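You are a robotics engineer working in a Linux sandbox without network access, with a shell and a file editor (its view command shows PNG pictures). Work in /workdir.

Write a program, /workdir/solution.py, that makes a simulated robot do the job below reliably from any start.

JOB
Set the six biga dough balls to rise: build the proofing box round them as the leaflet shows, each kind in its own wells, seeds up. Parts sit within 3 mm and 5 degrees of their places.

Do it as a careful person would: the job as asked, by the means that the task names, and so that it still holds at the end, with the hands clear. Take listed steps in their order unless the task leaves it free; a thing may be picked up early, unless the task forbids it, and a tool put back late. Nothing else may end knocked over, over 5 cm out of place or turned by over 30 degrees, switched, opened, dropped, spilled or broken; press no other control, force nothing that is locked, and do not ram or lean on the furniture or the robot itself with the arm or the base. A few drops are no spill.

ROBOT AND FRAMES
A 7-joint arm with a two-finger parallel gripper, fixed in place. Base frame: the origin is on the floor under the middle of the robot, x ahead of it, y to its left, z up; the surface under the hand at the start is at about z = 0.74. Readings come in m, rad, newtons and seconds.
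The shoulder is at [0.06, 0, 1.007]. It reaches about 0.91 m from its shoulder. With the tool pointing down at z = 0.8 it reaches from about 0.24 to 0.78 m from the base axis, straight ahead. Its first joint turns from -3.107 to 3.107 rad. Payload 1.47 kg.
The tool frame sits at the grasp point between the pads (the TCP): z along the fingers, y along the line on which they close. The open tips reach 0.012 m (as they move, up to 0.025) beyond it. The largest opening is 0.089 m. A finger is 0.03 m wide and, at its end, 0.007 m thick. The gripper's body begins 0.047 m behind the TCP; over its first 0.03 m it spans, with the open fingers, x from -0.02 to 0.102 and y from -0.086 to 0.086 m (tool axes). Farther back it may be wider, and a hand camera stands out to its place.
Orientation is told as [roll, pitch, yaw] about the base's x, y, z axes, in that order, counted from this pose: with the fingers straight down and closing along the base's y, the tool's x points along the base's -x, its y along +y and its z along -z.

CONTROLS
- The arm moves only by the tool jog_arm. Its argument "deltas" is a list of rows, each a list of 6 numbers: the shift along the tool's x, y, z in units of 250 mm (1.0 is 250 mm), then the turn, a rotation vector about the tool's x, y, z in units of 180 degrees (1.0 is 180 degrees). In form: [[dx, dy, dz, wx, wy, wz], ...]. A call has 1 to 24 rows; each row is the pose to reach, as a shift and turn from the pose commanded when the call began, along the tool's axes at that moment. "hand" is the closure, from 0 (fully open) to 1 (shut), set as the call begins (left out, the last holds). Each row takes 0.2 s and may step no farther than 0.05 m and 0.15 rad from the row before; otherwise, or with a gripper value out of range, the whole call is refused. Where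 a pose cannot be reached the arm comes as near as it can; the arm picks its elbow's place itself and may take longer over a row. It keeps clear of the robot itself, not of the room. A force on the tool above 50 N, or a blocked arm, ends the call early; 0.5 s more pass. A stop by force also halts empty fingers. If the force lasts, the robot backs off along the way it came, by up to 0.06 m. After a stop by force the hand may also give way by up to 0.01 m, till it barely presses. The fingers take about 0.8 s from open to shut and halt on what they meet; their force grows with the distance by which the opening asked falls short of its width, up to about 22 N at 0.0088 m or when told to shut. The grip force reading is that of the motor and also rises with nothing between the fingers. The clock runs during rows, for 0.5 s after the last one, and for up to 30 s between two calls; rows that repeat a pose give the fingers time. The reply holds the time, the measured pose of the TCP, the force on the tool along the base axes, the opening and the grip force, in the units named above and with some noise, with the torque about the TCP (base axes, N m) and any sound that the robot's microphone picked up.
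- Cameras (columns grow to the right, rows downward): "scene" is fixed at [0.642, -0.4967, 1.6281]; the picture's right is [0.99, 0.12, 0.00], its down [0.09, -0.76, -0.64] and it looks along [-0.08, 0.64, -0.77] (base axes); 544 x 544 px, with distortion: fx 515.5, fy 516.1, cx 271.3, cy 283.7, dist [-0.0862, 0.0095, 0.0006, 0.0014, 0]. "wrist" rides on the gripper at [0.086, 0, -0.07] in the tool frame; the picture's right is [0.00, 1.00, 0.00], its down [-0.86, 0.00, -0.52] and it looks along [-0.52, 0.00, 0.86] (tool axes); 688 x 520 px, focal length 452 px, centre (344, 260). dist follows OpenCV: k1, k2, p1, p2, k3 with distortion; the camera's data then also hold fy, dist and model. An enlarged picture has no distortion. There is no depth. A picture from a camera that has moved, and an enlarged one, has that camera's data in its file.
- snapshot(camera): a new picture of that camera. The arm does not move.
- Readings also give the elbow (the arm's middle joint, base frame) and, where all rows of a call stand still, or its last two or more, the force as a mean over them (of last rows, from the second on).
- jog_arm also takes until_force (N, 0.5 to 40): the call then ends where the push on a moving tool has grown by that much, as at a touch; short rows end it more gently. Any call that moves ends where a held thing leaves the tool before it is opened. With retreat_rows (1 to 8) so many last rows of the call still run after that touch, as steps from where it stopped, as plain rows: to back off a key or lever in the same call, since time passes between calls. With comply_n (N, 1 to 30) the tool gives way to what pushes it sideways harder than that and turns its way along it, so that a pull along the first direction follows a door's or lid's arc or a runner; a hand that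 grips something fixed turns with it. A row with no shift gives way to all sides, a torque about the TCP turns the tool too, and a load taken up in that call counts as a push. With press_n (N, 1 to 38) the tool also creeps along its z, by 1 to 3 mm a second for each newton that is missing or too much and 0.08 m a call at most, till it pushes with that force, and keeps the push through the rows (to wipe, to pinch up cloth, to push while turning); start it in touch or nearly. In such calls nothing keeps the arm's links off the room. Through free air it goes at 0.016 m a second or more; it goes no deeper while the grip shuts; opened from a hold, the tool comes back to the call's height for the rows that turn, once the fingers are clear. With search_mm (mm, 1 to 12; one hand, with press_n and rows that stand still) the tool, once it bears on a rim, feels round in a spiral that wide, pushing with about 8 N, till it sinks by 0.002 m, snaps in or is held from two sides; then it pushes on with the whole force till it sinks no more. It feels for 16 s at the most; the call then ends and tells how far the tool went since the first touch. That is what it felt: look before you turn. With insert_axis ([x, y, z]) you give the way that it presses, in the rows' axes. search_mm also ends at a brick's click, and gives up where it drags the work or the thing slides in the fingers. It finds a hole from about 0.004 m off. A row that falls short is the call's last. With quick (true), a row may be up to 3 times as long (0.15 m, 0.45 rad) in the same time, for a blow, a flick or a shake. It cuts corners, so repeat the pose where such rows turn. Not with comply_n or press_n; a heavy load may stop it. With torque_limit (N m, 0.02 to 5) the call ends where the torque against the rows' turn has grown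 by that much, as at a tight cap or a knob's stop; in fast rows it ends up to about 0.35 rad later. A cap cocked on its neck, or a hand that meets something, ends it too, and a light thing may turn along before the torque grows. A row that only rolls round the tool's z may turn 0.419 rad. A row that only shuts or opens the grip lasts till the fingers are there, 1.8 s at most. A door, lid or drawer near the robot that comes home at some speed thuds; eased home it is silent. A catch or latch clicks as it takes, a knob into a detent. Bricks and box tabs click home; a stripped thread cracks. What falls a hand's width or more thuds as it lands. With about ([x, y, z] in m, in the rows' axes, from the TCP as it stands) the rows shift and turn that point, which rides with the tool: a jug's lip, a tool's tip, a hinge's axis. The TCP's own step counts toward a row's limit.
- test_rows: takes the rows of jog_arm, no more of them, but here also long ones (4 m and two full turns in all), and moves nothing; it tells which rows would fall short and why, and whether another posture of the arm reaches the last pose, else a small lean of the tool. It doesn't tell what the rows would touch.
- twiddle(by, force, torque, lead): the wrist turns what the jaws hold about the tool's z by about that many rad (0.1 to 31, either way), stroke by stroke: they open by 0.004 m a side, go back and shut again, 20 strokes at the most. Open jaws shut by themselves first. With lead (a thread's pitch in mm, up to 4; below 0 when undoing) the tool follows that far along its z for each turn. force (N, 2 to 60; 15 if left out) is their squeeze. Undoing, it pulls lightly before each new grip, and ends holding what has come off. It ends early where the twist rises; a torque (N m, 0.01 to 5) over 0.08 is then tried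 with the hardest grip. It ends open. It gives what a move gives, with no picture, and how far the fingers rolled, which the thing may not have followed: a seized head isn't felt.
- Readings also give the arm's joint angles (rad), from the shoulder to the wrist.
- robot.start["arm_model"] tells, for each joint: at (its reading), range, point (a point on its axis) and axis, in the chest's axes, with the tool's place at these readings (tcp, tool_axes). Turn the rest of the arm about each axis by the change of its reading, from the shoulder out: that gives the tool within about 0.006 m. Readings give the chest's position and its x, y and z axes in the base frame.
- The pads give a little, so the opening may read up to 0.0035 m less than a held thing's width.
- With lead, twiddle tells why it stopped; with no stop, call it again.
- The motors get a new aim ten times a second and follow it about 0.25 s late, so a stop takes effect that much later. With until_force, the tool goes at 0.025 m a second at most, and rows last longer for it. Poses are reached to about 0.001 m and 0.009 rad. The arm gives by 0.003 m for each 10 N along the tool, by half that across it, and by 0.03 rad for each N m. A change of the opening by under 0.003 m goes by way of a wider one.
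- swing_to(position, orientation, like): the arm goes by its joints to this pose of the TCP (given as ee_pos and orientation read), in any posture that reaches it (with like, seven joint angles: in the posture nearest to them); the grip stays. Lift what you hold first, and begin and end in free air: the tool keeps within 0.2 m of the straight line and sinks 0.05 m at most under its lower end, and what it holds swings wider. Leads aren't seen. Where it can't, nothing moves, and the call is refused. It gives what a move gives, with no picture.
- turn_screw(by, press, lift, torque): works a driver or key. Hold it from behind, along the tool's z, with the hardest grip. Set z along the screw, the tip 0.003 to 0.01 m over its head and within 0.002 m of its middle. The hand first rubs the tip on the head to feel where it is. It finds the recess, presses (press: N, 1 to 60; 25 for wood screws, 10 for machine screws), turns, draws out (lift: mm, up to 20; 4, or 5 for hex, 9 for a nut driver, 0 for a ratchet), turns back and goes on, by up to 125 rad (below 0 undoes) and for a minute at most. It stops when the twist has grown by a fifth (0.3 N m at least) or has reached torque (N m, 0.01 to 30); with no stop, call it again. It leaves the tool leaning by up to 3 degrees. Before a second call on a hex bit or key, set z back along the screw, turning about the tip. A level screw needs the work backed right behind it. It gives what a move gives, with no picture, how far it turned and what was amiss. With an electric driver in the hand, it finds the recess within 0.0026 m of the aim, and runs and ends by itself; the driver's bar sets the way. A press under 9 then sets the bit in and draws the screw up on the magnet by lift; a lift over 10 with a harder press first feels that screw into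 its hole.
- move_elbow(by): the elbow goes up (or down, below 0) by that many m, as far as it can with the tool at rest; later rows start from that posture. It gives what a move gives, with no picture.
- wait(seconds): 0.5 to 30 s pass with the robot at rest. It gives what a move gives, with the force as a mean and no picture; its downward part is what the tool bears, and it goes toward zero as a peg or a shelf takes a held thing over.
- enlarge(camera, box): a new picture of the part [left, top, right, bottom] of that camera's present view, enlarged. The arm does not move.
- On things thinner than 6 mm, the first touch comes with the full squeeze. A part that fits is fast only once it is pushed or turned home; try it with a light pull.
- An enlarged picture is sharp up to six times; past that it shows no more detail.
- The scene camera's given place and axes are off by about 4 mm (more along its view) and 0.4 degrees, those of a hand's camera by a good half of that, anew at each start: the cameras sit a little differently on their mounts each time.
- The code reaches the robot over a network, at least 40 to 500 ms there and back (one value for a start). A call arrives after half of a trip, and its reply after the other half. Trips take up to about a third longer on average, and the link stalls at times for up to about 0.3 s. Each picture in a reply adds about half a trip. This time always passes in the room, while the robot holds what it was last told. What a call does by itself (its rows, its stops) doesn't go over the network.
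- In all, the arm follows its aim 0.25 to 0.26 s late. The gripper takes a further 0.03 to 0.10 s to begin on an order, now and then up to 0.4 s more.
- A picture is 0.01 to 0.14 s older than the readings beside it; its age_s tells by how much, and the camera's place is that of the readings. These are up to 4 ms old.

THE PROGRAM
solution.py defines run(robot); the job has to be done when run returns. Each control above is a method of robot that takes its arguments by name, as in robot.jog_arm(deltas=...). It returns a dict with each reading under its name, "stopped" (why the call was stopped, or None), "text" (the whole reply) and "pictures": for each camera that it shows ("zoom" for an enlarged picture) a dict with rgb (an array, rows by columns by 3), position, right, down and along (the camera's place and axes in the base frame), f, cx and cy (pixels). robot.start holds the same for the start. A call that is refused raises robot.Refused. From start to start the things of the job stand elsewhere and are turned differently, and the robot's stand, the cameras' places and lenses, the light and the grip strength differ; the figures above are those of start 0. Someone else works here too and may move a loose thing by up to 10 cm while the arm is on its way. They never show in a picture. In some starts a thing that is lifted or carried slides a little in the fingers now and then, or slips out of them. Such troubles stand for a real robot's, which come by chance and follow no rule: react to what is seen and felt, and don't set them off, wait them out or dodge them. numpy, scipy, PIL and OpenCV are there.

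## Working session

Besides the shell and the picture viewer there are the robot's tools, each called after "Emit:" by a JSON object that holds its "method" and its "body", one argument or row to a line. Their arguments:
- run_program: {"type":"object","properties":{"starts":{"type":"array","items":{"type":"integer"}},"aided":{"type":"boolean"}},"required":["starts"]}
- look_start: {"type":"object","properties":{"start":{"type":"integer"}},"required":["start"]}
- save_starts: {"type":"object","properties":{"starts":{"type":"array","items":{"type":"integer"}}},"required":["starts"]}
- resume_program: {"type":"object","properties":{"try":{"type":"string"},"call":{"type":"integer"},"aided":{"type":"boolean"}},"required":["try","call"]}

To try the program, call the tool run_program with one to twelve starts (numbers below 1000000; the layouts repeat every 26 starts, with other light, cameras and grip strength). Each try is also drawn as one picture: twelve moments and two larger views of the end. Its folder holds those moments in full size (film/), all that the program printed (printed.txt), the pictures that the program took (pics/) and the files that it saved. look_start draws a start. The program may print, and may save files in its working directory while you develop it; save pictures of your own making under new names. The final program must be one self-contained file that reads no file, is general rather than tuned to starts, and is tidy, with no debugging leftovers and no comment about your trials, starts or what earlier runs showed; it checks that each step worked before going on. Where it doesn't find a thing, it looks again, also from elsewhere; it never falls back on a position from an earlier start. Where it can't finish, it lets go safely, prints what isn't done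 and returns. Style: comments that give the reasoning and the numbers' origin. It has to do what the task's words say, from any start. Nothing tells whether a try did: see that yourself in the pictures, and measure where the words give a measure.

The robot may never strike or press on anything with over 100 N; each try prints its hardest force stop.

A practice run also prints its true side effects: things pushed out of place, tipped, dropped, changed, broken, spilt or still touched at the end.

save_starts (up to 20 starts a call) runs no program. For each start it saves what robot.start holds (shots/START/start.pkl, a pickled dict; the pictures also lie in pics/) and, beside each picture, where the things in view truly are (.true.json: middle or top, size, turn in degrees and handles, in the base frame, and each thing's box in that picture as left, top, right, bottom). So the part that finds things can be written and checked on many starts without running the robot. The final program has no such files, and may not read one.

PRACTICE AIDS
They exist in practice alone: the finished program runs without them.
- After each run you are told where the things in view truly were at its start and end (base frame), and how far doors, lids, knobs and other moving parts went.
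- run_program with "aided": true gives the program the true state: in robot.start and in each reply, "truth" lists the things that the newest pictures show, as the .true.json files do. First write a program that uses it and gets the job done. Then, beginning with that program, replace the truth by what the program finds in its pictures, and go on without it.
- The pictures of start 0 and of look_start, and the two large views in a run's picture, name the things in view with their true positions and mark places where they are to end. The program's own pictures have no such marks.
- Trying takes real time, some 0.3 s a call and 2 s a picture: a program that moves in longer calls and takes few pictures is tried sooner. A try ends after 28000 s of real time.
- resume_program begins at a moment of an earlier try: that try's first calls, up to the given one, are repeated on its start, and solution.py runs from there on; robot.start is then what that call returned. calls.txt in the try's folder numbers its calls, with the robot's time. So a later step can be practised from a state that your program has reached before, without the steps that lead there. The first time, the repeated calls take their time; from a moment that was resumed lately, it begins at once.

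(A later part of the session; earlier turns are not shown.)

View /workdir/v/a.png

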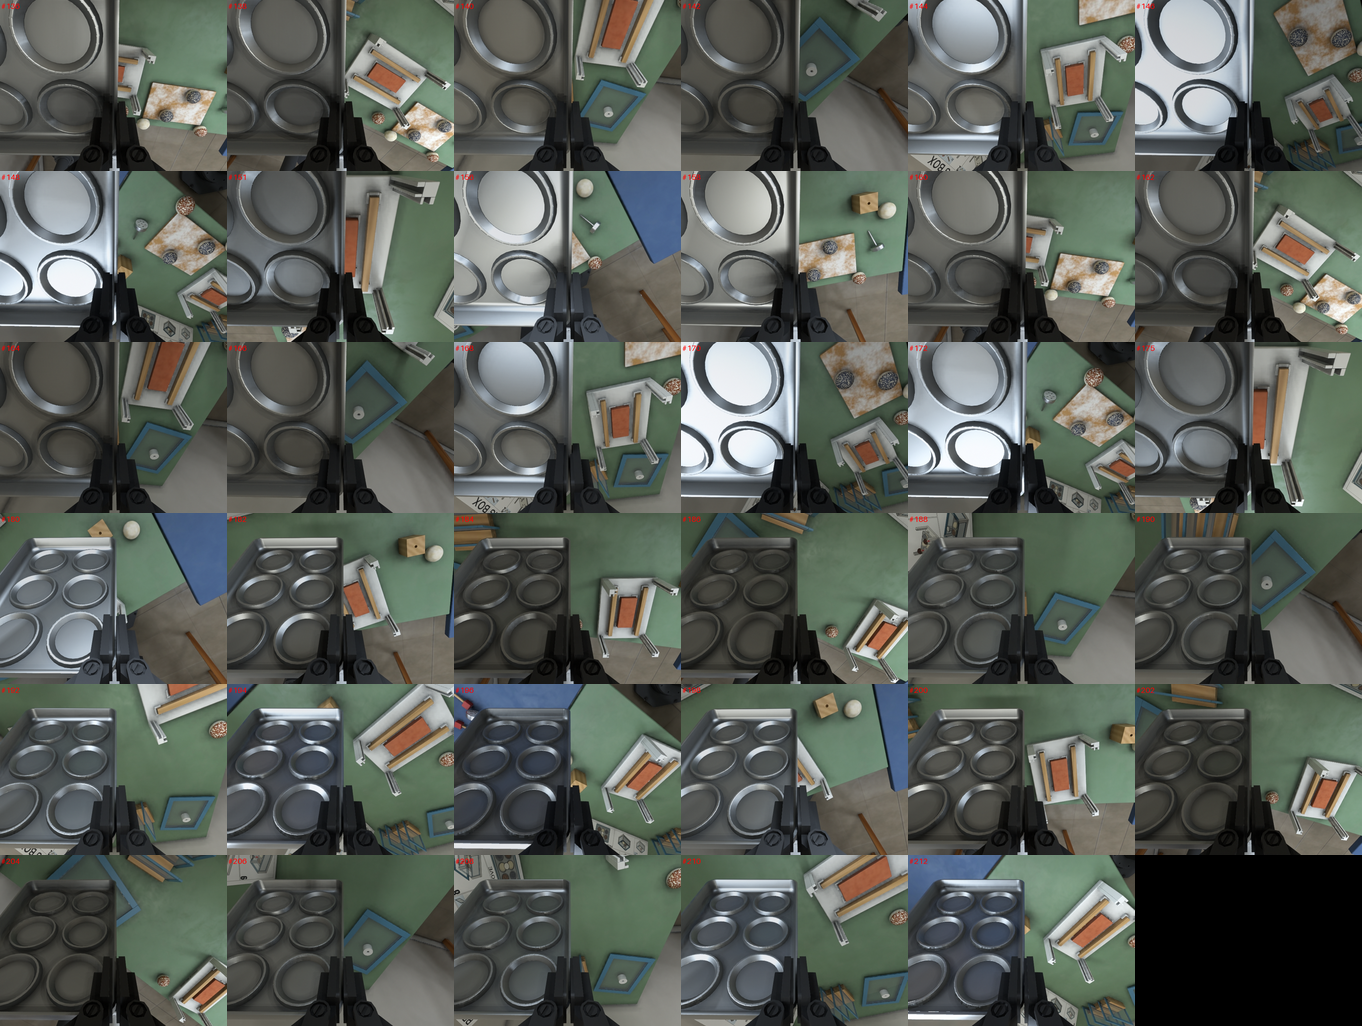

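```bash
cd /workdir; sed -n 1490,2130p solution.py
```

```text
        """Takes a picture of target, as nearly from the wanted side and slant as there is room."""
        arm, cloud = self.arm, self.obstacles()
        self.rise()
        if not self.held and arm.asked_gap < FULL_GAP - 3 * MM:
            arm.set_gap(FULL_GAP)
        heading = yaw_of(arm.aim) if heading is None else heading
        tips = np.arange(-3, 2) * 0.25
        if self.held and self.held.kind.shape.radius > 0.06:
            pitch, tips = 0, (0, 0.12, -0.12)       # a large part would twist out of a tilted hand
        changes = sorted(itertools.product(np.arange(-8, 8) * np.pi / 8, tips),
                         key=lambda c: abs(c[0]) + 3 * abs(c[1]))
        for turned, tipped in changes:
            tool = looking_at(target, reach, heading + turned, pitch + tipped)
            tool = raised(tool, self.aloft(tool, arm.gap, True)[2, 3] - tool[2, 3])
            if arm.posture(tool) is not None and self.room(tool, arm.gap, cloud, True) > 25 * MM:
                self.travel(tool)
                return self.picture()
        raise Trouble("no place to look from")


# --------------------------------------------------------------------------------------
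# Keeping track of where things are
# --------------------------------------------------------------------------------------

HOST_SLACK = (2 * MM, 2 * MM, 0, 0, 0, 0.008)       # for what has been measured well before
FLAT_SLACK = (8 * MM, 8 * MM, 0, 0, 0, 0.08)        # for what can only have slid
WORKSPACE = np.array([(-0.5, -1.1), (1.2, 1.1)])    # a little more than the arm can reach


class Missing(Trouble):
    def __init__(self, thing):
        super().__init__(f"the {thing.kind.name} is not where it was")
        self.thing = thing


def upright_frame(p):
    """The same pose of a round thing, spun about its own axis so that its y is level."""
    axis = p[:3, 2]
    return pose(p[:3, 3], turn(UP * np.arctan2(axis[1], axis[0])) @ turn((0, tilt_of(p), 0)))


def walls_behind(table, robot):
    """The table stands in a corner of the room: walls rise at its far side and its left end."""
    angle = cv2.minAreaRect(np.float32(table))[2] * DEG
    sides = [turn(UP * (angle + k * np.pi / 2))[:2, :2].T for k in range(4)]
    far, left = max(sides, key=lambda s: s[0] @ (table.mean(0) - robot))
    return np.array([(*-side, (table @ side).max()) for side in (far, left)])


class Watcher(Cell):
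    fruitless = 0                           # how often the whole table was searched in vain

    def one(self, kind):
        return next(t for t in self.things if t.kind is kind)

    def in_the_way(self, thing):
        return [(t.kind.shape, t.where) for t in self.others(thing)
                if not (t.lost or t.rides_on(thing))]

    def figure(self, thing):
        """The shape by which a thing is matched, as it is filled by now."""
        riders = [(t.kind.shape, inverse(thing.where) @ t.where)
                  for t in self.things if t.rides_on(thing)]
        return Filled(thing.kind.shape, riders) if riders else thing.kind.shape

    def relocate(self, thing, where):
        """Notes a thing's new pose; what sits in it has come along."""
        for other in self.things:
            if other.rides_on(thing):
                other.where = where @ inverse(thing.where) @ other.where
        spun = thing.kind.shape in (BALL, THERMOMETER) and lies_over(where)
        thing.where = upright_frame(where) if spun else where

    def match(self, thing, where, views, reach, slack=None, sure=0.0):
        """Measures a thing near a pose; None if it is not there. sure asks for more support."""
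        if slack is None:
            # What sits in its seat has a known height, and so has a thermometer on either end.
            slack = thing.kind.rest_slack * (1, 1, not thing.host, 1, 1, 1)
            slack[2:] *= thing.kind is not K_THERMOMETER or lies_over(where)
        hiding = self.in_the_way(thing)
        if thing.kind.shape is BALL:
            found = locate_ball(where, views, slack[:3], hiding, thing.kind in SEEDED)
            return found.where if found.firm > 0.95 * thing.kind.proof(where) + sure / 3 else None
        figure, frame = self.figure(thing), levelled(where)

        def fitted(guess, within):
            return fit(figure, guess, views, slack, within, hiding, frame)

        found = fitted(where, reach)
        if thing.kind is K_BASE:
            # Seen from above, its upper and lower edges lie only 3 mm apart, so a match right
            # where it should be is preferred to one that is about as good.
            close = fitted(where, 1.5 * MM)
            found = close if close.support > found.support - 0.08 else found
        elif thing.kind in PANES and not thing.host and found.support < 0.8:
            # The stand's slots let a pane lean by 3 degrees either way.
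            leaning = max((fitted(frame @ pose((0, y * MM, 0), turn((lean * DEG, 0, 0))), 3 * MM)
                           for y in (-3, 0, 3) for lean in (-2.6, 2.6)), key=lambda f: f.support)
            found = leaning if leaning.support > found.support + 0.08 else found
        return found.where if found.support > 0.4 + sure and found.firm > 0.2 + sure else None

    def refit(self, thing, views, reach=6 * MM, slack=None, sure=0.0):
        """Measures a thing anew; if it is not quite where it was, looks round there first."""
        where = self.match(thing, thing.where, views, reach, slack, sure)
        if where is None:
            near = search(self.figure(thing), thing.where, views[-1:], (0.014, 0.014, 0),
                          self.in_the_way(thing), finest=1 * MM, by_hue=in_box(thing.where))
            where = self.match(thing, near.where, views[-1:], reach, sure=max(sure, 0.2))
        if where is None:
            raise Missing(thing)
        self.relocate(thing, where)

    def side_views(self, thing):
        middle = apply(thing.where, thing.kind.shape.middle)
        facing = self.arm.bearing(middle)[0] + np.pi
        return [self.look_at(middle, 0.28, facing + side, CAMERA_LEAN - 20 * DEG)
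                for side in (-1.2, 1.2)]

    def size_up(self, ball):
        """Looks at a ball from three sides to see how it lies."""
        middle = apply(ball.where, BALL.middle)
        facing = self.arm.bearing(middle)[0] + np.pi
        views = [self.look_at(middle, 0.24, facing + side, CAMERA_LEAN - slant * DEG)
                 for side, slant in ((-1.2, 40), (1.2, 40), (np.pi, 30))]
        found = lean_ball(ball.where, views, self.in_the_way(ball), ball.kind in SEEDED)
        if found.support < ball.kind.proof(ball.where):
            raise Missing(ball)
        self.relocate(ball, found.where)

    def survey(self, offset):
        """Pictures from straight above, along two arcs round the robot as far as the table goes.

        Walls may stand at its far edges, so the hand stays 0.1 m inside the part already seen."""
        arm, views = self.arm, []
        foot = arm.pivots[0] * (1, 1, 0)
        first = arm.bearing(self.robot.start["ee_pos"])[0] + offset
        spots = [foot + turn(UP * (first + 0.38 * k)) @ (radius, 0, TABLE)
                 for k in sorted(range(-7, 8), key=abs) for radius in (0.42, 0.66)]
        open_spots = [0]
        while open_spots:
            spot = spots.pop(open_spots[0])
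            try:
                views.append(self.look_at(spot, 0.54, arm.bearing(spot)[0] + np.pi))
            except Trouble:
                if not views:
                    raise
            self.lens.balance(views)
            bare = Overhead(views, WORKSPACE).bare_table()
            self.table = np.unique(np.vstack([self.table, bare]), axis=0)
            sides = ConvexHull(self.table).equations
            sides[:, 2] += 0.1 * (sides @ (*foot[:2], 1) < 0)
            open_spots = sorted((k for k, s in enumerate(spots) if (sides @ (*s[:2], 1)).max() < 0),
                                key=lambda k: np.linalg.norm(spots[k] - spot))
        self.walls = walls_behind(self.table, foot[:2])
        return views

    def seek(self, things, views, outline):
        """Looks in the views, within an outline on the table, for the lost ones of the things."""
        overhead, base, block = Overhead(views, outline), self.one(K_BASE), self.one(K_BLOCK)
        for kind in KINDS:
            lost = [t for t in things if t.kind is kind and t.lost]
            if kind is K_RACK:
                self.place_stand()
            if not (lost and kind.tint):
                continue
            box = None if base.lost or distance(lost[0].where, base.where) > 0.25 else base.where
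            tumbled = any(t.tumbled for t in lost)
            clues = self.figure(lost[0]), self.in_the_way(lost[0]), len(lost), box, tumbled
            found = overhead.identify(kind, *clues)
            if not found and kind in SEEDED and tumbled:
                found = overhead.identify(FLOURED, *clues)      # overturned, it shows plain dough
            for thing, where in zip(lost, found):
                # Of the turns that look alike, the one nearest to how it stood.
                where = min((where @ turned for turned in kind.turns),
                            key=lambda p: abs(wrap(yaw_of(p) - yaw_of(thing.where))))
                self.relocate(thing, where)
                thing.lost, thing.host, thing.seat = False, None, None
                if kind is K_THERMOMETER and block.lost and tilt_of(where) < 30 * DEG:
                    block.where, block.lost = level(*where[:2, 3], TABLE), False    # under the dial

    def loose_panes(self):
        return [t for t in self.others(None) if t.kind in PANES and not (t.lost or t.host)]

    def place_stand(self):
        stand, panes = self.one(K_RACK), [t.where for t in self.loose_panes()]
        if len(panes) == 4:
            stand.where = level(*np.mean(panes, 0)[:2, 3], TABLE, yaw_of(panes[0]))
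            stand.lost = False

    def pin_down(self, thing, views):
        return pin_down(thing.kind, self.figure(thing), thing.where, views, self.in_the_way(thing))

    def confirm(self, views):
        """Measures anew all that stands loose; what is in view but not in its place is lost."""
        for thing in self.others(None):
            if thing.kind.tint and not (thing.lost or thing.host):
                found = self.pin_down(thing, views)
                if found.support > thing.kind.proof(found.where):
                    self.relocate(thing, found.where)
                elif found.support:
                    thing.lost = True

    def take_stock(self):
        """Looks over the whole table, if need be a second time from other places."""
        views = []
        for offset in (0, 0.19):
            views += self.survey(offset)
            self.confirm(views)
            self.seek(self.things, views, self.table)
            if not any(t.lost for t in self.things if t.kind.grips or t.kind is K_BASE):
                break
        return views

    def look_round(self, thing, place):
        """Looks for a thing near a place. Another worker moves it by 0.1 m at most."""
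        point = apply(place, thing.kind.shape.middle)
        near = self.table[np.hypot(*(self.table - point[:2]).T) < 0.25]
        facing, views = self.arm.bearing(point)[0] + np.pi, []
        for side, slant in ((0, 0), (1.3, 20), (-1.3, 20), (np.pi, 10)):
            views.append(self.look_at(point, 0.28 + thing.kind.shape.radius, facing + side,
                                      CAMERA_LEAN - slant * DEG))
            if len(views) > 1:
                self.seek([thing], views, np.vstack([near, point[:2]]))
                if not thing.lost:
                    return

    def find(self, *kinds):
        """Makes sure that all things of these kinds are known."""
        for thing in [t for kind in kinds for t in self.things if t.kind is kind]:
            if thing.lost and thing.where[2, 3] > 0:        # it has been seen before
                self.look_round(thing, thing.where)
            if thing.lost and thing.kind is FLOURED and not self.one(K_BOARD).lost:
                self.look_round(thing, self.one(K_BOARD).where)     # white on white, from near
            if thing.lost:
                self.take_stock()
            if thing.lost:
                self.fruitless += 1
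                raise Trouble(f"a {thing.kind.name} is nowhere to be seen")

    def calibrate(self, views):
        """Fits the camera's mounting to the base, seen from all round."""
        base = self.one(K_BASE)
        middle = base.where[:3, 3] + 0.05 * UP
        facing = self.arm.bearing(middle)[0] + np.pi
        close = [self.look_at(middle, 0.33, facing + side, CAMERA_LEAN - slant * DEG)
                 for side, slant in ((-2.2, 15), (-1, 35), (0, 0), (1, 35), (2.2, 15))]
        base.where = level(*base.where[:2, 3], TABLE, yaw_of(base.where))
        for reach in (8 * MM, 3 * MM):
            base.where = fit(BASE, base.where, views + close, (0.01, 0.01, 0.002, 0, 0, 0.05),
                             reach, lens_slack=[0.003] * 3 + [0.006] * 3).where
        if any(self.match(base, base.where, [view], 3 * MM, HOST_SLACK) is None for view in close):
            self.lens.fix = np.eye(4)
            raise Missing(base)
        for thing in self.others(base):
            if not thing.lost and thing.kind.grips and thing.kind is not K_THERMOMETER:
                found = self.pin_down(thing, views + close)
                thing.where = found.where if found.support > 0.45 else thing.where
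        if views:
            self.seek(self.things, views, self.table)


# --------------------------------------------------------------------------------------
# Choosing grips
# --------------------------------------------------------------------------------------

LAST_STRETCH = 0.04         # so far the fingers come and go along their own direction


class Planner(Watcher):
    failed = ()                             # tool poses at which a grasp came to nothing
    barred = ()                             # and those to which the arm found no way

    def reaches(self, tool):
        """Whether the arm can work at this pose and lift a part from there. A grip is chosen
        with more to spare, as the part will not sit in it quite as planned."""
        spare = 0.11 if self.held else 0.16
        if any(self.arm.posture(p, spare) is None for p in (tool, raised(tool, 0.03))):
            return False
        lifted = self.arm.within_reach(at_height(tool, self.ceiling() + 0.1))
        return all(self.arm.posture(p) is not None for p in (backed(tool, LAST_STRETCH), lifted))

    def strain(self, tool):
        """What speaks against a pose: its lean, a wrist so near the shoulder that the arm
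        may meet itself, and earlier failures in much the same pose."""
        cramped = max(0.26 - np.linalg.norm(wrist_of(tool) - self.arm.pivots[0]), 0)
        failed, barred = (sum(distance(p, tool) < 0.02 and angle_between(p, tool) < 25 * DEG
                              for p in poses) for poses in (self.failed, self.barred))
< truncated lines 288-350 >
... room[np.hypot(*(spots - spots[room.argmax()]).T) < 0.1] = 0
        x, y = spots[room.argmax()]
        if room.max() < thing.kind.shape.radius + 0.01:
            return [thing.home]
        if thing.kind is K_THERMOMETER:
            # With its stem pointing away, the hand leans outward to take it.
            outward = np.r_[x, y] - self.arm.pivots[0, :2]
            return [p for p in thermometer_rests(x, y) if p[:2, 2] @ outward < -0.2][::2]
        if thing.kind.shape is BALL:
            leaning = pose(axes=turn((0, tilt, 0)))
            middle, lowest = apply(leaning, BALL.middle), apply(leaning, BALL.cloud).min(0)
            leaning[:3, 3] = -middle[0], -middle[1], -lowest[2]
            return [level(x, y, TABLE, yaw * DEG) @ leaning for yaw in range(0, 360, 30)]
        return [level(x, y, TABLE, yaw * DEG) for yaw in range(0, 180, 30)]


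# --------------------------------------------------------------------------------------
# Taking and setting down
# --------------------------------------------------------------------------------------

class Bump(Trouble):
    """The hand touched something where all should be free."""


class BadGrip(Trouble):
    """The part has to be put down and taken anew."""


def pinched(in_hand, pivot, spot):
    """The nearest pose in which a thin part lies flat between the pads, with this spot of its
    middle plane at the pivot."""
    normal = in_hand[:3, 1] * np.sign(in_hand[1, 1])
    axes = turn(np.cross(normal, (0, 1, 0))) @ in_hand[:3, :3]
    return pose(pivot - axes @ (spot * (1, 0, 1)), axes)


def pads_pivot(gap):
    """The point of the tool about which a held part swings."""
    return np.array([0, 0, tip_depth(gap) - 10 * MM])


class Builder(Planner):
    held_by = None                          # the spot of the load that is between the pads

    def creep(self, goal, step=0.02):
        """A straight move near other things. A light touch ends it, and the hand goes back."""
        start = self.arm.aim
        stop = self.arm.jog(Arm.line(start, goal, step) + [goal], until_force=4)
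        if stop and distance(self.arm.tool, goal) > 2.5 * MM:
            self.arm.move(start, step=0.02)
            raise Bump("the hand touched something on its way")

    def grasp(self, thing, grip):
        """Closes the hand on a thing; returns the two views that measured it on the way down."""
        arm, gap = self.arm, grip.coming
        self.rise()
        if abs(arm.asked_gap - gap) > 1 * MM:
            arm.set_gap(gap)
        above = self.aloft(backed(thing.where @ grip.taking, LAST_STRETCH + 0.02), gap, False)
        try:
            self.travel(above)
        except Trouble:
            # The arm may have met itself. Setting the hand upright takes the wrist outward.
            self.barred += (thing.where @ grip.taking,)
            upright = pose(raised(arm.aim, 0.08)[:3, 3], tool_axes(yaw_of(arm.aim)))
            arm.jog(Arm.line(arm.aim, arm.within_reach(upright)), until_force=8)
            raise
        views = [self.picture()]
        self.refit(thing, views)
        self.failed += (thing.where @ grip.taking,)
        self.creep(backed(thing.where @ grip.taking, LAST_STRETCH))
        views.append(self.picture())
        # A pane matches fairly well anywhere along its length, so more is asked of it.
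        self.refit(thing, views, 3 * MM, sure=0.3 * (thing.kind in PANES))
        self.creep(thing.where @ grip.taking, 5 * MM)
        self.shut_on(thing, grip)
        self.failed = self.failed[:-1]
        return views

    def take(self, thing, grip):
        arm = self.arm
        self.grasp(thing, grip)
        self.held, self.grip = thing, grip
        self.in_hand = inverse(arm.tool) @ thing.where @ grip.taking @ inverse(grip.tool)
        self.held_by = apply(inverse(self.in_hand), pads_pivot(arm.gap))
        thing.home = thing.home if thing.host else thing.where
        thing.host = thing.seat = None
        arm.move(raised(arm.aim, 0.03), step=0.012)
        self.rise()
        self.see_load(6 * MM)

    def shut_on(self, thing, grip):
        """Hard parts get the full grip. Dough gets about half: the force grows with the
        opening asked falling short of the width, by 2.5 N a millimetre."""
        arm, soft = self.arm, thing.kind.shape is BALL
        arm.set_gap(grip.width - (6 if soft else 20) * MM)
        if soft and arm.gap < grip.width - 2 * MM:
            arm.set_gap(arm.gap - 5.5 * MM)
        if not self.holds() or not -(12 if soft else 4.5) * MM < arm.gap - grip.width < 3 * MM:
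            self.open_and_leave(grip.coming + max(arm.gap - grip.width, 0))
            raise Missing(thing)

    def holds(self):
        return self.arm.gap > self.arm.asked_gap + 1.2 * MM

    def open_and_leave(self, gap):
        self.arm.set_gap(gap)
        self.held = None
        self.arm.move(backed(self.arm.aim, LAST_STRETCH), step=0.015)
        self.rise()

    def see_load(self, reach):
        """Takes a picture and measures in it how the part sits in the fingers."""
        view, kind = self.picture(), self.held.kind
        view.load = []
        shape, pivot = EDGE_ON.get(kind.shape, kind.shape), pads_pivot(view.gap)
        pads, last = view.tool @ pose(pivot), view.tool @ self.in_hand
        if kind in PANES:
            # Edge on, its distance hardly shows and would drift from picture to picture.
            last = view.tool @ pinched(self.in_hand, pivot, self.held_by)

        def measure(slid, swung):
            """A match from one first guess, rated lower the less likely its movement is."""
            swing = pads @ pose(axes=turn((0, swung * DEG, 0))) @ inverse(pads)
            guess = raised(swing @ last, -slid * MM)
            found = fit(shape, guess, [view], kind.hand_slack, reach, frame=pads)
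            shift = (found.where @ inverse(last) @ pads - pads)[:3, 3] * (1, 1, 0.2)
            doubt = np.linalg.norm(shift) / MM + 0.4 * angle_between(last, found.where) / DEG
            return found.support - 0.01 * doubt, found

        # It may have slid down between the pads, or swung about the line that joins them.
        if kind.shape is BALL:
            # Only its size tells a ball's distance, and poorly, so a shift counts as a slide.
            found = search(BALL, raised(last, -4 * MM), [view], (0, 2 * MM, 6 * MM),
                           axes=turn(UP * yaw_of(pads)), by_hue=True)
        else:
            rated = [measure(0, 0)]
            for swings, enough in (((0,), 0.72), ((-5, 5), 0.6),
                                   ((-28, -22, -16, -10, 10, 16, 22, 28), 0.4)):
                if max(score for score, _ in rated) < enough + 0.1 * (kind is not K_PAN):
                    rated += [measure(slid, swung) for slid in (0, 4, 8, 12) for swung in swings]
            found = max(rated, key=lambda r: r[0])[1]
        if not self.holds() or found.support < 0.28:
            raise BadGrip(f"the {kind.name} is not seen in the hand")
        self.in_hand, view.load = inverse(view.tool) @ found.where, [(kind.shape, found.where)]
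        spot = apply(inverse(self.in_hand), pivot)
        if np.linalg.norm(spot - self.held_by) > 3 * MM:
            self.held_by = spot
        return view

    def height_over(self, place):
        return (self.arm.tool @ self.in_hand)[2, 3] - place[2, 3]

    def sink(self, depth, step, force=3):
        """Goes straight down until the load touches; returns whether it did."""
        count = max(int(np.ceil(depth / step)), 1)
        stop = self.arm.jog([raised(self.arm.aim, -depth * (k + 1) / count) for k in range(count)],
                            until_force=force)
        if not self.holds():
            raise Trouble(f"the {self.held.kind.name} slipped out")
        return bool(stop)

    def has_swung(self, before, limit):
        """Caught by an end, a pane or the thermometer swings in the fingers with hardly a push."""
        self.see_load(3 * MM)
        return abs(turn_vector(self.in_hand @ inverse(before))[1]) > limit

    def enter(self, place):
        """Lowers the load from just over the seat's rim to just under it, if it will go."""
        arm, entry, free = self.arm, self.held.kind.entry, self.arm.feel()
        rim = raised(arm.aim, entry - self.height_over(place))
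        for sweep in range(3):
            touched = self.sink(arm.aim[2, 3] - rim[2, 3] + 3 * MM, 1 * MM)
            push = arm.feel() - free
            if not touched and push[2] < 1.5 and abs(push[3:] @ place[:3, 1]) < 0.1:
                return not (self.held.kind is K_THERMOMETER
                            and self.has_swung(self.in_hand, 8 * DEG))
            if sweep < 2:
                # Caught on the rim: lean on it lightly and sweep across the slot.
                size = (1 + 0.5 * sweep) * MM
                arm.jog([shifted(rim, place[:3, :3] @ (x * size, y * size, -1.5 * MM))
                         for x in (0, 1, -1) for y in (0, 1, 2, 1, 0, -1, -2, -1)][1:]
                        + [raised(rim, -1.5 * MM)])
        return False

    def feel_into_slots(self, place, depth, free):
        """Each slot begins with a short funnel. It guides a pane sideways, but a corner that is
        too far out catches in it. Then the pane is lifted a little and tried again away from
        that end, which push and torque tell, compared with those felt in free air."""
        arm, kind = self.arm, self.held.kind
        for across in (0, 0, 1, -2, 2, -1):
            self.sink(self.height_over(place) - kind.entry + depth, 1 * MM, 5)
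            if self.height_over(place) < kind.entry - depth + 1.5 * MM:
                return True
            force, torque = np.split(arm.feel() - free, 2)
            torque += np.cross((arm.tool - arm.tool @ self.in_hand)[:3, 3], force)
            away = force @ place[:3, 0] + torque @ place[:3, 1] / kind.shape.box[1, 0]
            arm.move(shifted(arm.aim, place[:3, :3] @ (1.3 * np.sign(away), across, 2) * MM))
        return False

    def enter_pane(self, place):
        """An end that stays on top of its post is not felt, but it swings the pane by 0.35 to
        1.2 degrees for each millimetre of depth; a funnel does so by 1.5 degrees at most."""
        arm, hanging, free, limit = self.arm, self.in_hand, self.arm.feel(), 1.8 * DEG
        for depth in (3 * MM, 10 * MM):
            if not self.feel_into_slots(place, depth, free):
                return False
            if self.has_swung(hanging, limit):
                # It may only seem so, as the post hides the corner: look again at the rim.
                arm.move(raised(arm.aim, depth))
                if self.has_swung(hanging, limit) or not self.feel_into_slots(place, depth, free):
                    return False
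            self.in_hand = hanging
        return True

    def bed(self, place, unsure):
        """Lowers the load until it rests, slowly over the last stretch; returns whether it got
        to its place. A pane rubs in its slots, so it is pushed harder. Where a part that goes
        in deep binds on the way, it is stirred round a little."""
        arm, kind = self.arm, self.held.kind
        force = 7 if kind in PANES else 3
        stirs = [2.2 * MM, 1.2 * MM] if kind.entry > 0.05 else []
        for _ in range(15):
            before = self.height_over(place)
            if not (before - unsure > 5 * MM and self.sink(before - unsure, 5 * MM, force)):
                self.sink(self.height_over(place) + 3 * MM, 1 * MM, force)
            left = self.height_over(place)
            stuck = left > before - 1 * MM
            if stuck and stirs and left > kind.spare:
                ring = np.r_[circle(stirs.pop(), sides=8), [(0, 0)]]
                arm.jog([shifted(arm.aim, (x, y, -1 * MM)) for x, y in ring])
            elif stuck or left < 3 * MM:
                break
        return left < kind.spare

    def centre(self, place):
        """The arm wanders by a millimetre or so as it sinks. Where no seat guides the load,
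        it is lifted a little and set down again if that has happened."""
        for _ in range(2):
            miss = (place - self.arm.tool @ self.in_hand)[:3, 3] * (1, 1, 0)
            if np.linalg.norm(miss) < 1.2 * MM:
                return
            up = raised(self.arm.aim, 2 * MM)
            self.arm.move(up, shifted(up, whole_steps(miss, SHIFT_STEP)))
            self.sink(4 * MM, 1 * MM)

    def let_go(self, place):
        self.relocate(self.held, place)
        self.open_and_leave(self.grip.going)

    def easiest(self, places):
        """The place for the load. If it sits deeper in the hand than was planned, the fingers
        may touch before it does, and it then drops the last millimetres."""
        for drop in (0, 2 * MM, 4 * MM):
            place = self.best_place(self.held, self.in_hand, self.grip,
                                    [raised(p, drop) for p in places])[1]
            if place is not None:
                return raised(place, -drop)
        raise BadGrip(f"the {self.held.kind.name} cannot be set down as it is held")

    def lay_down(self, places):
        """Puts the load down on the table: at one of the places or else as it hangs.
        It may roll or rock there, so it has to be looked for again."""
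        arm, thing = self.arm, self.held
        try:
            tool = self.easiest(places) @ inverse(self.in_hand)
        except BadGrip:
            tool = pose(axes=tool_axes(arm.bearing(places[0][:3, 3])[0] + np.pi))
            load = apply(tool @ self.in_hand, thing.kind.shape.cloud)
            tool[:3, 3] = places[0][:3, 3] - (*load.mean(0)[:2], min(load[:, 2].min(), -0.025))
        self.travel(self.aloft(tool, arm.gap, True))
        self.creep(raised(tool, 0.025))
        self.sink(0.03, 1.5 * MM)
        self.let_go(arm.tool @ self.in_hand)
        thing.lost = thing.tumbled = True

    def set_down(self, host, seat):
        """Sets the load in a seat of host. Load and host are measured in the same pictures,
        so the arm's own errors, a millimetre or so, drop out."""
        arm, thing, kind = self.arm, self.held, self.held.kind
        place = self.easiest([host.where @ seat])
        turned = inverse(host.where) @ place
        # A ball that lay askew hangs lower than it seems to.
        unsure = (14 if kind.shape is BALL else 5) * MM
        over = raised(turned, kind.entry + unsure)
        # The camera looks back under the hand, so from beyond the seat it sees more of host.
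        # The pan hangs to one side and hides that side, so it is moved farther that way.
        above = self.aloft(place @ inverse(self.in_hand), arm.gap, True)
        beyond = above[:3, :3] @ (0.05, self.in_hand[1, 3] * (kind is K_PAN), 0) * (1, 1, 0)
        self.travel(next((p for p in (shifted(above, beyond), shifted(above, beyond / 2))
                          if arm.posture(p) is not None), above))
        from_above = self.see_load(6 * MM)
```

```bash
cd /workdir; sed -n 2130,2448p solution.py
```

```text
        from_above = self.see_load(6 * MM)
        # The lid's glass dulls the edges behind it, and from nearer its lip hides them.
        self.refit(host, [from_above], 5 * MM, HOST_SLACK, sure=-0.1 * (kind is K_LID))
        away = 0.0                          # how far a pane is shifted along its length
        # The picture tells least well how far the load is from the camera, so further tries
        # are made a little nearer and farther.
        for aside in np.array([0, 1, -1]) * kind.doubt:
            tool = host.where @ over @ inverse(self.in_hand)
            arm.move(at_height(tool, arm.aim[2, 3]))
            self.creep(tool)
            close = self.picture() if kind.shape is BALL else self.see_load(3 * MM)
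            if kind is not K_LID:           # from so near, little of host is left to see
                self.refit(host, [from_above, close], 3 * MM, HOST_SLACK, sure=-0.15)
            tool = host.where @ over @ pose((away, 0, 0)) @ inverse(self.in_hand)
            arm.settle(shifted(tool, aside * unit(tool[:3, 0] * (1, 1, 0))), self.in_hand[:3, 3])
            start, place, hanging = arm.aim, host.where @ turned, self.in_hand
            if kind.entry == 0 or (self.enter_pane if kind in PANES else self.enter)(place):
                if self.bed(place, unsure):
                    if kind.entry == 0 or kind is K_LID:
                        self.centre(place)
                    thing.host, thing.seat = host, seat
                    return self.let_go(place)
            arm.move(at_height(arm.aim, start[2, 3] + 5 * MM), step=0.02)
            if kind in PANES:               # as was felt, or else away from the end that rose
                felt = (arm.aim - start)[:3, 3] @ place[:3, 0]
                rose = (inverse(hanging) @ self.in_hand)[2, 0]
                away += 1.5 * MM * np.sign(felt if abs(felt) > 1 * MM else -rose)
            if kind.shape is BALL or lean_of(place @ inverse(self.in_hand)) > 50 * DEG:
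                break
        raise BadGrip(f"the {kind.name} does not go in")


# --------------------------------------------------------------------------------------
# The job
# --------------------------------------------------------------------------------------

def seat_at(x, y, z, yaw=0):
    return level(x * MM, y * MM, z * MM, yaw * DEG)


def well(column, row):
    return seat_at(column * WELL_X, row * WELL_Y, WELL_FLOOR)


def apart(a, b):
    """How far two poses of a flat part are apart, as far out as the pan's outer wells."""
    wells = [well(*corner)[:3, 3] for corner in CORNERS]
    return np.hypot(*(apply(a, wells) - apply(b, wells)).T[:2]).max()


PAN_SEAT, LID_SEAT = seat_at(0, 0, PAN_LEVEL), seat_at(0, 0, POST_TOP - 8)

# The leaflet's steps as (part, what takes it, its seat there). The tile goes in before the
# rails of the same step, which would leave the fingers no room.
STEPS = [(K_TILE, K_BASE, seat_at(0, 0, PLATE_TOP)),
         (K_RAIL, K_BASE, seat_at(0, 50, PLATE_TOP)), (K_RAIL, K_BASE, seat_at(0, -50, PLATE_TOP)),
         (K_PAN, K_BASE, PAN_SEAT),
         (FLOURED, K_PAN, well(0, 1)), (FLOURED, K_PAN, well(0, -1)),
         (POPPY, K_PAN, well(1, 1)), (POPPY, K_PAN, well(-1, -1)),
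         (FLAX, K_PAN, well(-1, 1)), (FLAX, K_PAN, well(1, -1)),
         (K_LONG, K_BASE, seat_at(0, 85.5, PLATE_TOP)),
         (K_LONG, K_BASE, seat_at(0, -85.5, PLATE_TOP)),
         (K_SHORT, K_BASE, seat_at(115.5, 0, PLATE_TOP, 90)),
         (K_SHORT, K_BASE, seat_at(-115.5, 0, PLATE_TOP, 90)),
         (K_LID, K_BASE, LID_SEAT),
         (K_THERMOMETER, K_LID, seat_at(0, 0, KNOB_TOP - 58.5))]


class Job(Builder):
    drawn = 0.0                             # how far the pane stand has been drawn nearer
    missed = None                           # the thing that was last missed

    def set_stand(self):
        """A pane can only be drawn straight out of its slot, and an upright hand may not
        reach the far ones. Then the stand is slid nearer by its nearest pane, and slid back
        before the last panes leave it."""
        arm, panes = self.arm, self.loose_panes()
        handle = min(panes, key=lambda t: arm.bearing(t.where[:3, 3])[1])
        inward = turn(UP * yaw_of(handle.where))[:, 1]
        inward *= np.sign(inward @ (arm.pivots[0] - handle.where[:3, 3]))

        def grips(pane, drawn):
            where = shifted(pane.where, inward * (drawn - self.drawn))
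            return [grip for grip in pane.kind.grips if self.reaches(where @ grip.tool)]

        needed = next((d for d in np.arange(0, 0.13, 0.01) if all(grips(t, d) for t in panes)), 0)
        if needed > self.drawn + 2 * MM or (needed < self.drawn - 0.015 and len(panes) <= 2):
            needed += 5 * MM * (needed > 0)
            grip = self.choose_grip(handle, handle.where, [handle.where], grips(handle, needed))
            if not grip:
                raise Bump("there is no way to slide the pane stand")
            self.grasp(handle, grip)
            start = arm.tool
            arm.jog(Arm.line(arm.aim, shifted(arm.aim, inward * (needed - self.drawn)), 5 * MM),
                    until_force=15)
            slid = inward @ (arm.tool - start)[:3, 3]
            self.drawn += slid
            for thing in panes + [self.one(K_RACK)]:
                thing.where = shifted(thing.where, inward * slid)
            self.open_and_leave(grip.coming)

    def right_rail(self, rail):
        """Stands a rail that lies on its side upright on the lid's knob; on the table, the
        hand has no room to lean so far. Rolled by 63 degrees, the rail is past its balance
        (55 degrees) and sinks onto its narrow face as the fingers open."""
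        self.find(K_LID)
        lid = self.one(K_LID)
        self.refit(lid, self.side_views(lid))
        knob = apply(lid.where, UP * KNOB_TOP * MM)
        edge = pose((0, RAIL.box[0, 1], 0))
        on_edge = edge @ pose(axes=turn((27 * DEG, 0, 0))) @ inverse(edge)
        places = [level(*knob, yaw * DEG) @ on_edge for yaw in range(0, 360, 15)]
        grip = self.choose_grip(rail, rail.where, places)
        if not grip:
            raise Bump("there is no way to stand the rail up")
        self.take(rail, grip)
        self.lay_down(places)
        rail.where, rail.lost = level(*knob, yaw_of(rail.where)), False

    def fetch(self, kind, host, seat):
        """Takes a part of this kind, in a grip in which it can be set in its seat. Where
        there is none, the part is first laid down in a handier way."""
        goal = host.where @ seat
        loose = [t for t in self.things if t.kind is kind]
        loose = [t for t in loose if t.seat is seat] or [t for t in loose if not t.host]
        # One that has fallen into the box goes first. The outer panes go before the inner
        # ones, as the stand tips and jams when its last pane is drawn from an end.
        loose.sort(key=lambda t: (distance(t.where, host.where) > 0.13,
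                                  -distance(t.where, self.one(K_RACK).where)))
        if kind in PANES and not loose[0].host:
            self.set_stand()
        for thing in loose:
            if kind.shape is BALL:
                self.size_up(thing)
            if kind is K_RAIL and lies_over(thing.where):
                self.right_rail(thing)
            grip = self.choose_grip(thing, thing.where, [goal])
            if grip:
                return self.take(thing, grip)
        for thing in loose:
            if kind.shape is BALL:          # as nearly upright as one grip can turn it
                choices = (self.resting_places(thing, tilt * DEG)
                           for tilt in (0, *range(25, 181, 15)))
            else:
                choices = ([p for p in self.resting_places(thing, skip=skip)
                            if self.choose_grip(thing, p, [goal])] for skip in range(4))
            for places in choices:
                grip = self.choose_grip(thing, thing.where, places)
                if grip:
                    self.take(thing, grip)
                    self.lay_down(places)
                    raise Trouble(f"the {kind.name} had to be laid down first")
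        raise Bump(f"there is no way to take the {kind.name}")

    def misfit(self, thing, views):
        """What is wrong with how a part sits, if anything; the job allows 3 mm and 5 degrees."""
        self.refit(thing.host, views, 3 * MM, HOST_SLACK)
        place = thing.host.where @ thing.seat
        # A height needs two views. A ball that is over its well's middle lies on its floor.
        rise = 3 if len(views) > 1 and thing.kind.shape is not BALL else 0
        slack = thing.kind.rest_slack * (1, 1, rise, 1, 1, 1)
        self.refit(thing, views, slack=slack)
        off = inverse(place) @ thing.where
        skew = abs(wrap(yaw_of(off), np.pi)) if len(thing.kind.turns) == 2 else 0
        miss = apply(off, UP * thing.kind.face) - UP * thing.kind.face      # where it is seen best
        if np.hypot(*miss[:2]) > 2.3 * MM or abs(miss[2]) > 2.5 * MM or skew > 2 * DEG:
            return f"the {thing.kind.name} lies {np.linalg.norm(miss) / MM:.1f} mm off"
        middle = apply(thing.where, thing.kind.shape.middle)
        if thing.kind in SEEDED and seeded_side(middle, views)[2] < np.cos(20 * DEG):
            return f"the {thing.kind.name} lies askew"

    def check(self, thing):
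        """Looks whether the part lies in its place: from where the hand is and, if that
        leaves a doubt, from two sides. A ball is only measured well from straight above;
        the lid hides the base from there."""
        place = thing.where
        middle = apply(place, thing.kind.shape.middle)
        views = [self.look_at(middle, 0.2) if thing.kind.shape is BALL else self.picture()]
        try:
            if thing.kind is not K_LID and not self.misfit(thing, views):
                return
        except Missing:
            pass
        self.relocate(thing, place)
        fault = self.misfit(thing, self.side_views(thing) + views * (thing.kind.shape is BALL))
        if fault:
            raise Trouble(fault)

    def slide(self, thing, handle, back):
        """Moves a loose part by back, measuring in pictures how far it has come. Where the
        hand hides too much of it, it is taken to have followed the hand."""
        arm = self.arm
        grip = self.choose_grip(handle, handle.where, [back @ handle.where])
        if not grip:
            raise Trouble(f"there is no way to take the {handle.kind.name}")

        def measured(views):
            where = self.match(thing, thing.where, views, 3 * MM, FLAT_SLACK)
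            self.relocate(thing, thing.where if where is None else where)
            return levelled(thing.where)

        views = self.grasp(handle, grip)
        try:
            goal = back @ measured(views)
            for _ in range(5):
                now, before = measured([self.picture()]), arm.tool
                if apart(now, goal) < 0.8 * MM:
                    break
                arm.settle(goal @ inverse(now) @ before, (inverse(before) @ now)[:3, 3], tries=1)
                moved = levelled(arm.tool @ inverse(before) @ now)
                self.relocate(thing, at_height(moved, goal[2, 3]))
        finally:
            self.open_and_leave(grip.coming)

    def true_up(self, kind, seat, handle_kind):
        """Pan and lid lie loose, and setting things in them may have pushed them aside.
        Then they are slid back: the pan by its rim, the lid by the thermometer."""
        self.find(K_BASE, kind, handle_kind)
        base, thing, handle = self.one(K_BASE), self.one(kind), self.one(handle_kind)
        thing.host, thing.seat = base, seat
        for enough in np.array([1.25, 1.6, 2.3, 2.3]) * MM:
            views = self.side_views(thing)
            self.refit(base, views, 3 * MM, HOST_SLACK)
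            self.refit(thing, views, 3 * MM, FLAT_SLACK, sure=0.2)
            place = min((base.where @ seat @ turned for turned in kind.turns),
                        key=lambda p: apart(thing.where, p))
            if handle is not thing:         # the posts keep the lid square; a stem cannot turn it
                place = level(*place[:3, 3], yaw_of(thing.where))
            if apart(thing.where, place) < enough:
                return
            back = at_height(place, thing.where[2, 3]) @ inverse(levelled(thing.where))
            self.slide(thing, handle, back)
        raise Trouble(f"the {kind.name} has been pushed out of its place")

    def recover(self, trouble):
        print(f"Trying again: {trouble}.")
        if self.held and not self.holds():
            thing, self.held = self.held, None
            thing.where = at_height(self.arm.tool @ self.in_hand, TABLE)
            thing.lost = thing.tumbled = True
        elif self.held and isinstance(trouble, BadGrip) and self.held.kind not in PANES:
            self.lay_down(self.resting_places(self.held))
        if isinstance(trouble, Missing):
            # What sits in the box has most likely been moved along with it.
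            along = trouble.thing.host and trouble.thing is not self.missed
            (self.one(K_BASE) if along else trouble.thing).lost = True
            self.missed = trouble.thing
        if isinstance(trouble, Bump):
            self.take_stock()

    def persist(self, action, *arguments):
        """Tries an action until it works. After two hard knocks something unseen is in the
        way, and going on would do harm."""
        trouble = None
        for _ in range(8):
            try:
                if trouble:
                    self.recover(trouble)
                return action(*arguments)
            except (Trouble, self.robot.Refused) as caught:
                trouble = caught
            if self.arm.knocks >= 2 or self.fruitless >= 2:
                break
        raise Trouble(trouble)

    def get_ready(self):
        views = [] if len(self.walls) else self.take_stock()
        self.find(K_BASE)
        self.calibrate(views)

    def put(self, kind, host, seat):
        self.find(K_BASE, host.kind, kind)
        if not self.held:
            self.fetch(kind, host, seat)
        thing = self.held
        self.set_down(host, seat)
        self.check(thing)
        if kind is FLOURED:                 # it has no seeds to show its tilt from above
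            place = thing.where
            self.size_up(thing)
            if tilt_of(thing.where) > 24 * DEG:
                raise Trouble(f"the {kind.name} lies askew")
            thing.where = place

    def step(self, kind, host_kind, seat):
        if kind in PANES and not any(t.host for t in self.things if t.kind in PANES):
            self.persist(self.true_up, K_PAN, PAN_SEAT, K_PAN)      # before it is shut in
        if kind is K_THERMOMETER:
            self.one(kind).lost = True      # from high up, its thin stem was hardly seen
        self.persist(self.put, kind, self.one(host_kind), seat)

    def stand_back(self):
        """Puts down what is still held, a pane in its stand, and lifts the hand clear."""
        for skip in range(3):
            try:
                if self.held and self.holds():
                    self.lay_down([self.held.home] if self.held.kind in PANES
                                  else self.resting_places(self.held, skip=skip))
                self.held = None
                self.rise()
                return self.arm.move(self.arm.within_reach(raised(self.arm.aim, 0.05)))
            except (Trouble, self.robot.Refused) as trouble:
                print(f"The hand is not clear yet: {trouble}.")


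def run(robot):
    job, done = Job(robot), 0
    try:
        job.persist(job.get_ready)
        for step in STEPS:
            job.step(*step)
            done += 1
        job.persist(job.true_up, K_LID, LID_SEAT, K_THERMOMETER)
        print("The proofing box is built round the six dough balls.")
    except Exception as trouble:            # whatever it is, the hand has to let go safely
        print(f"Giving up: {trouble}.")
        left = [kind.name for kind, _, _ in STEPS[done:]] + ["centring the lid"]
        print(f"Not done: {', '.join(left)}.")
    job.stand_back()
```

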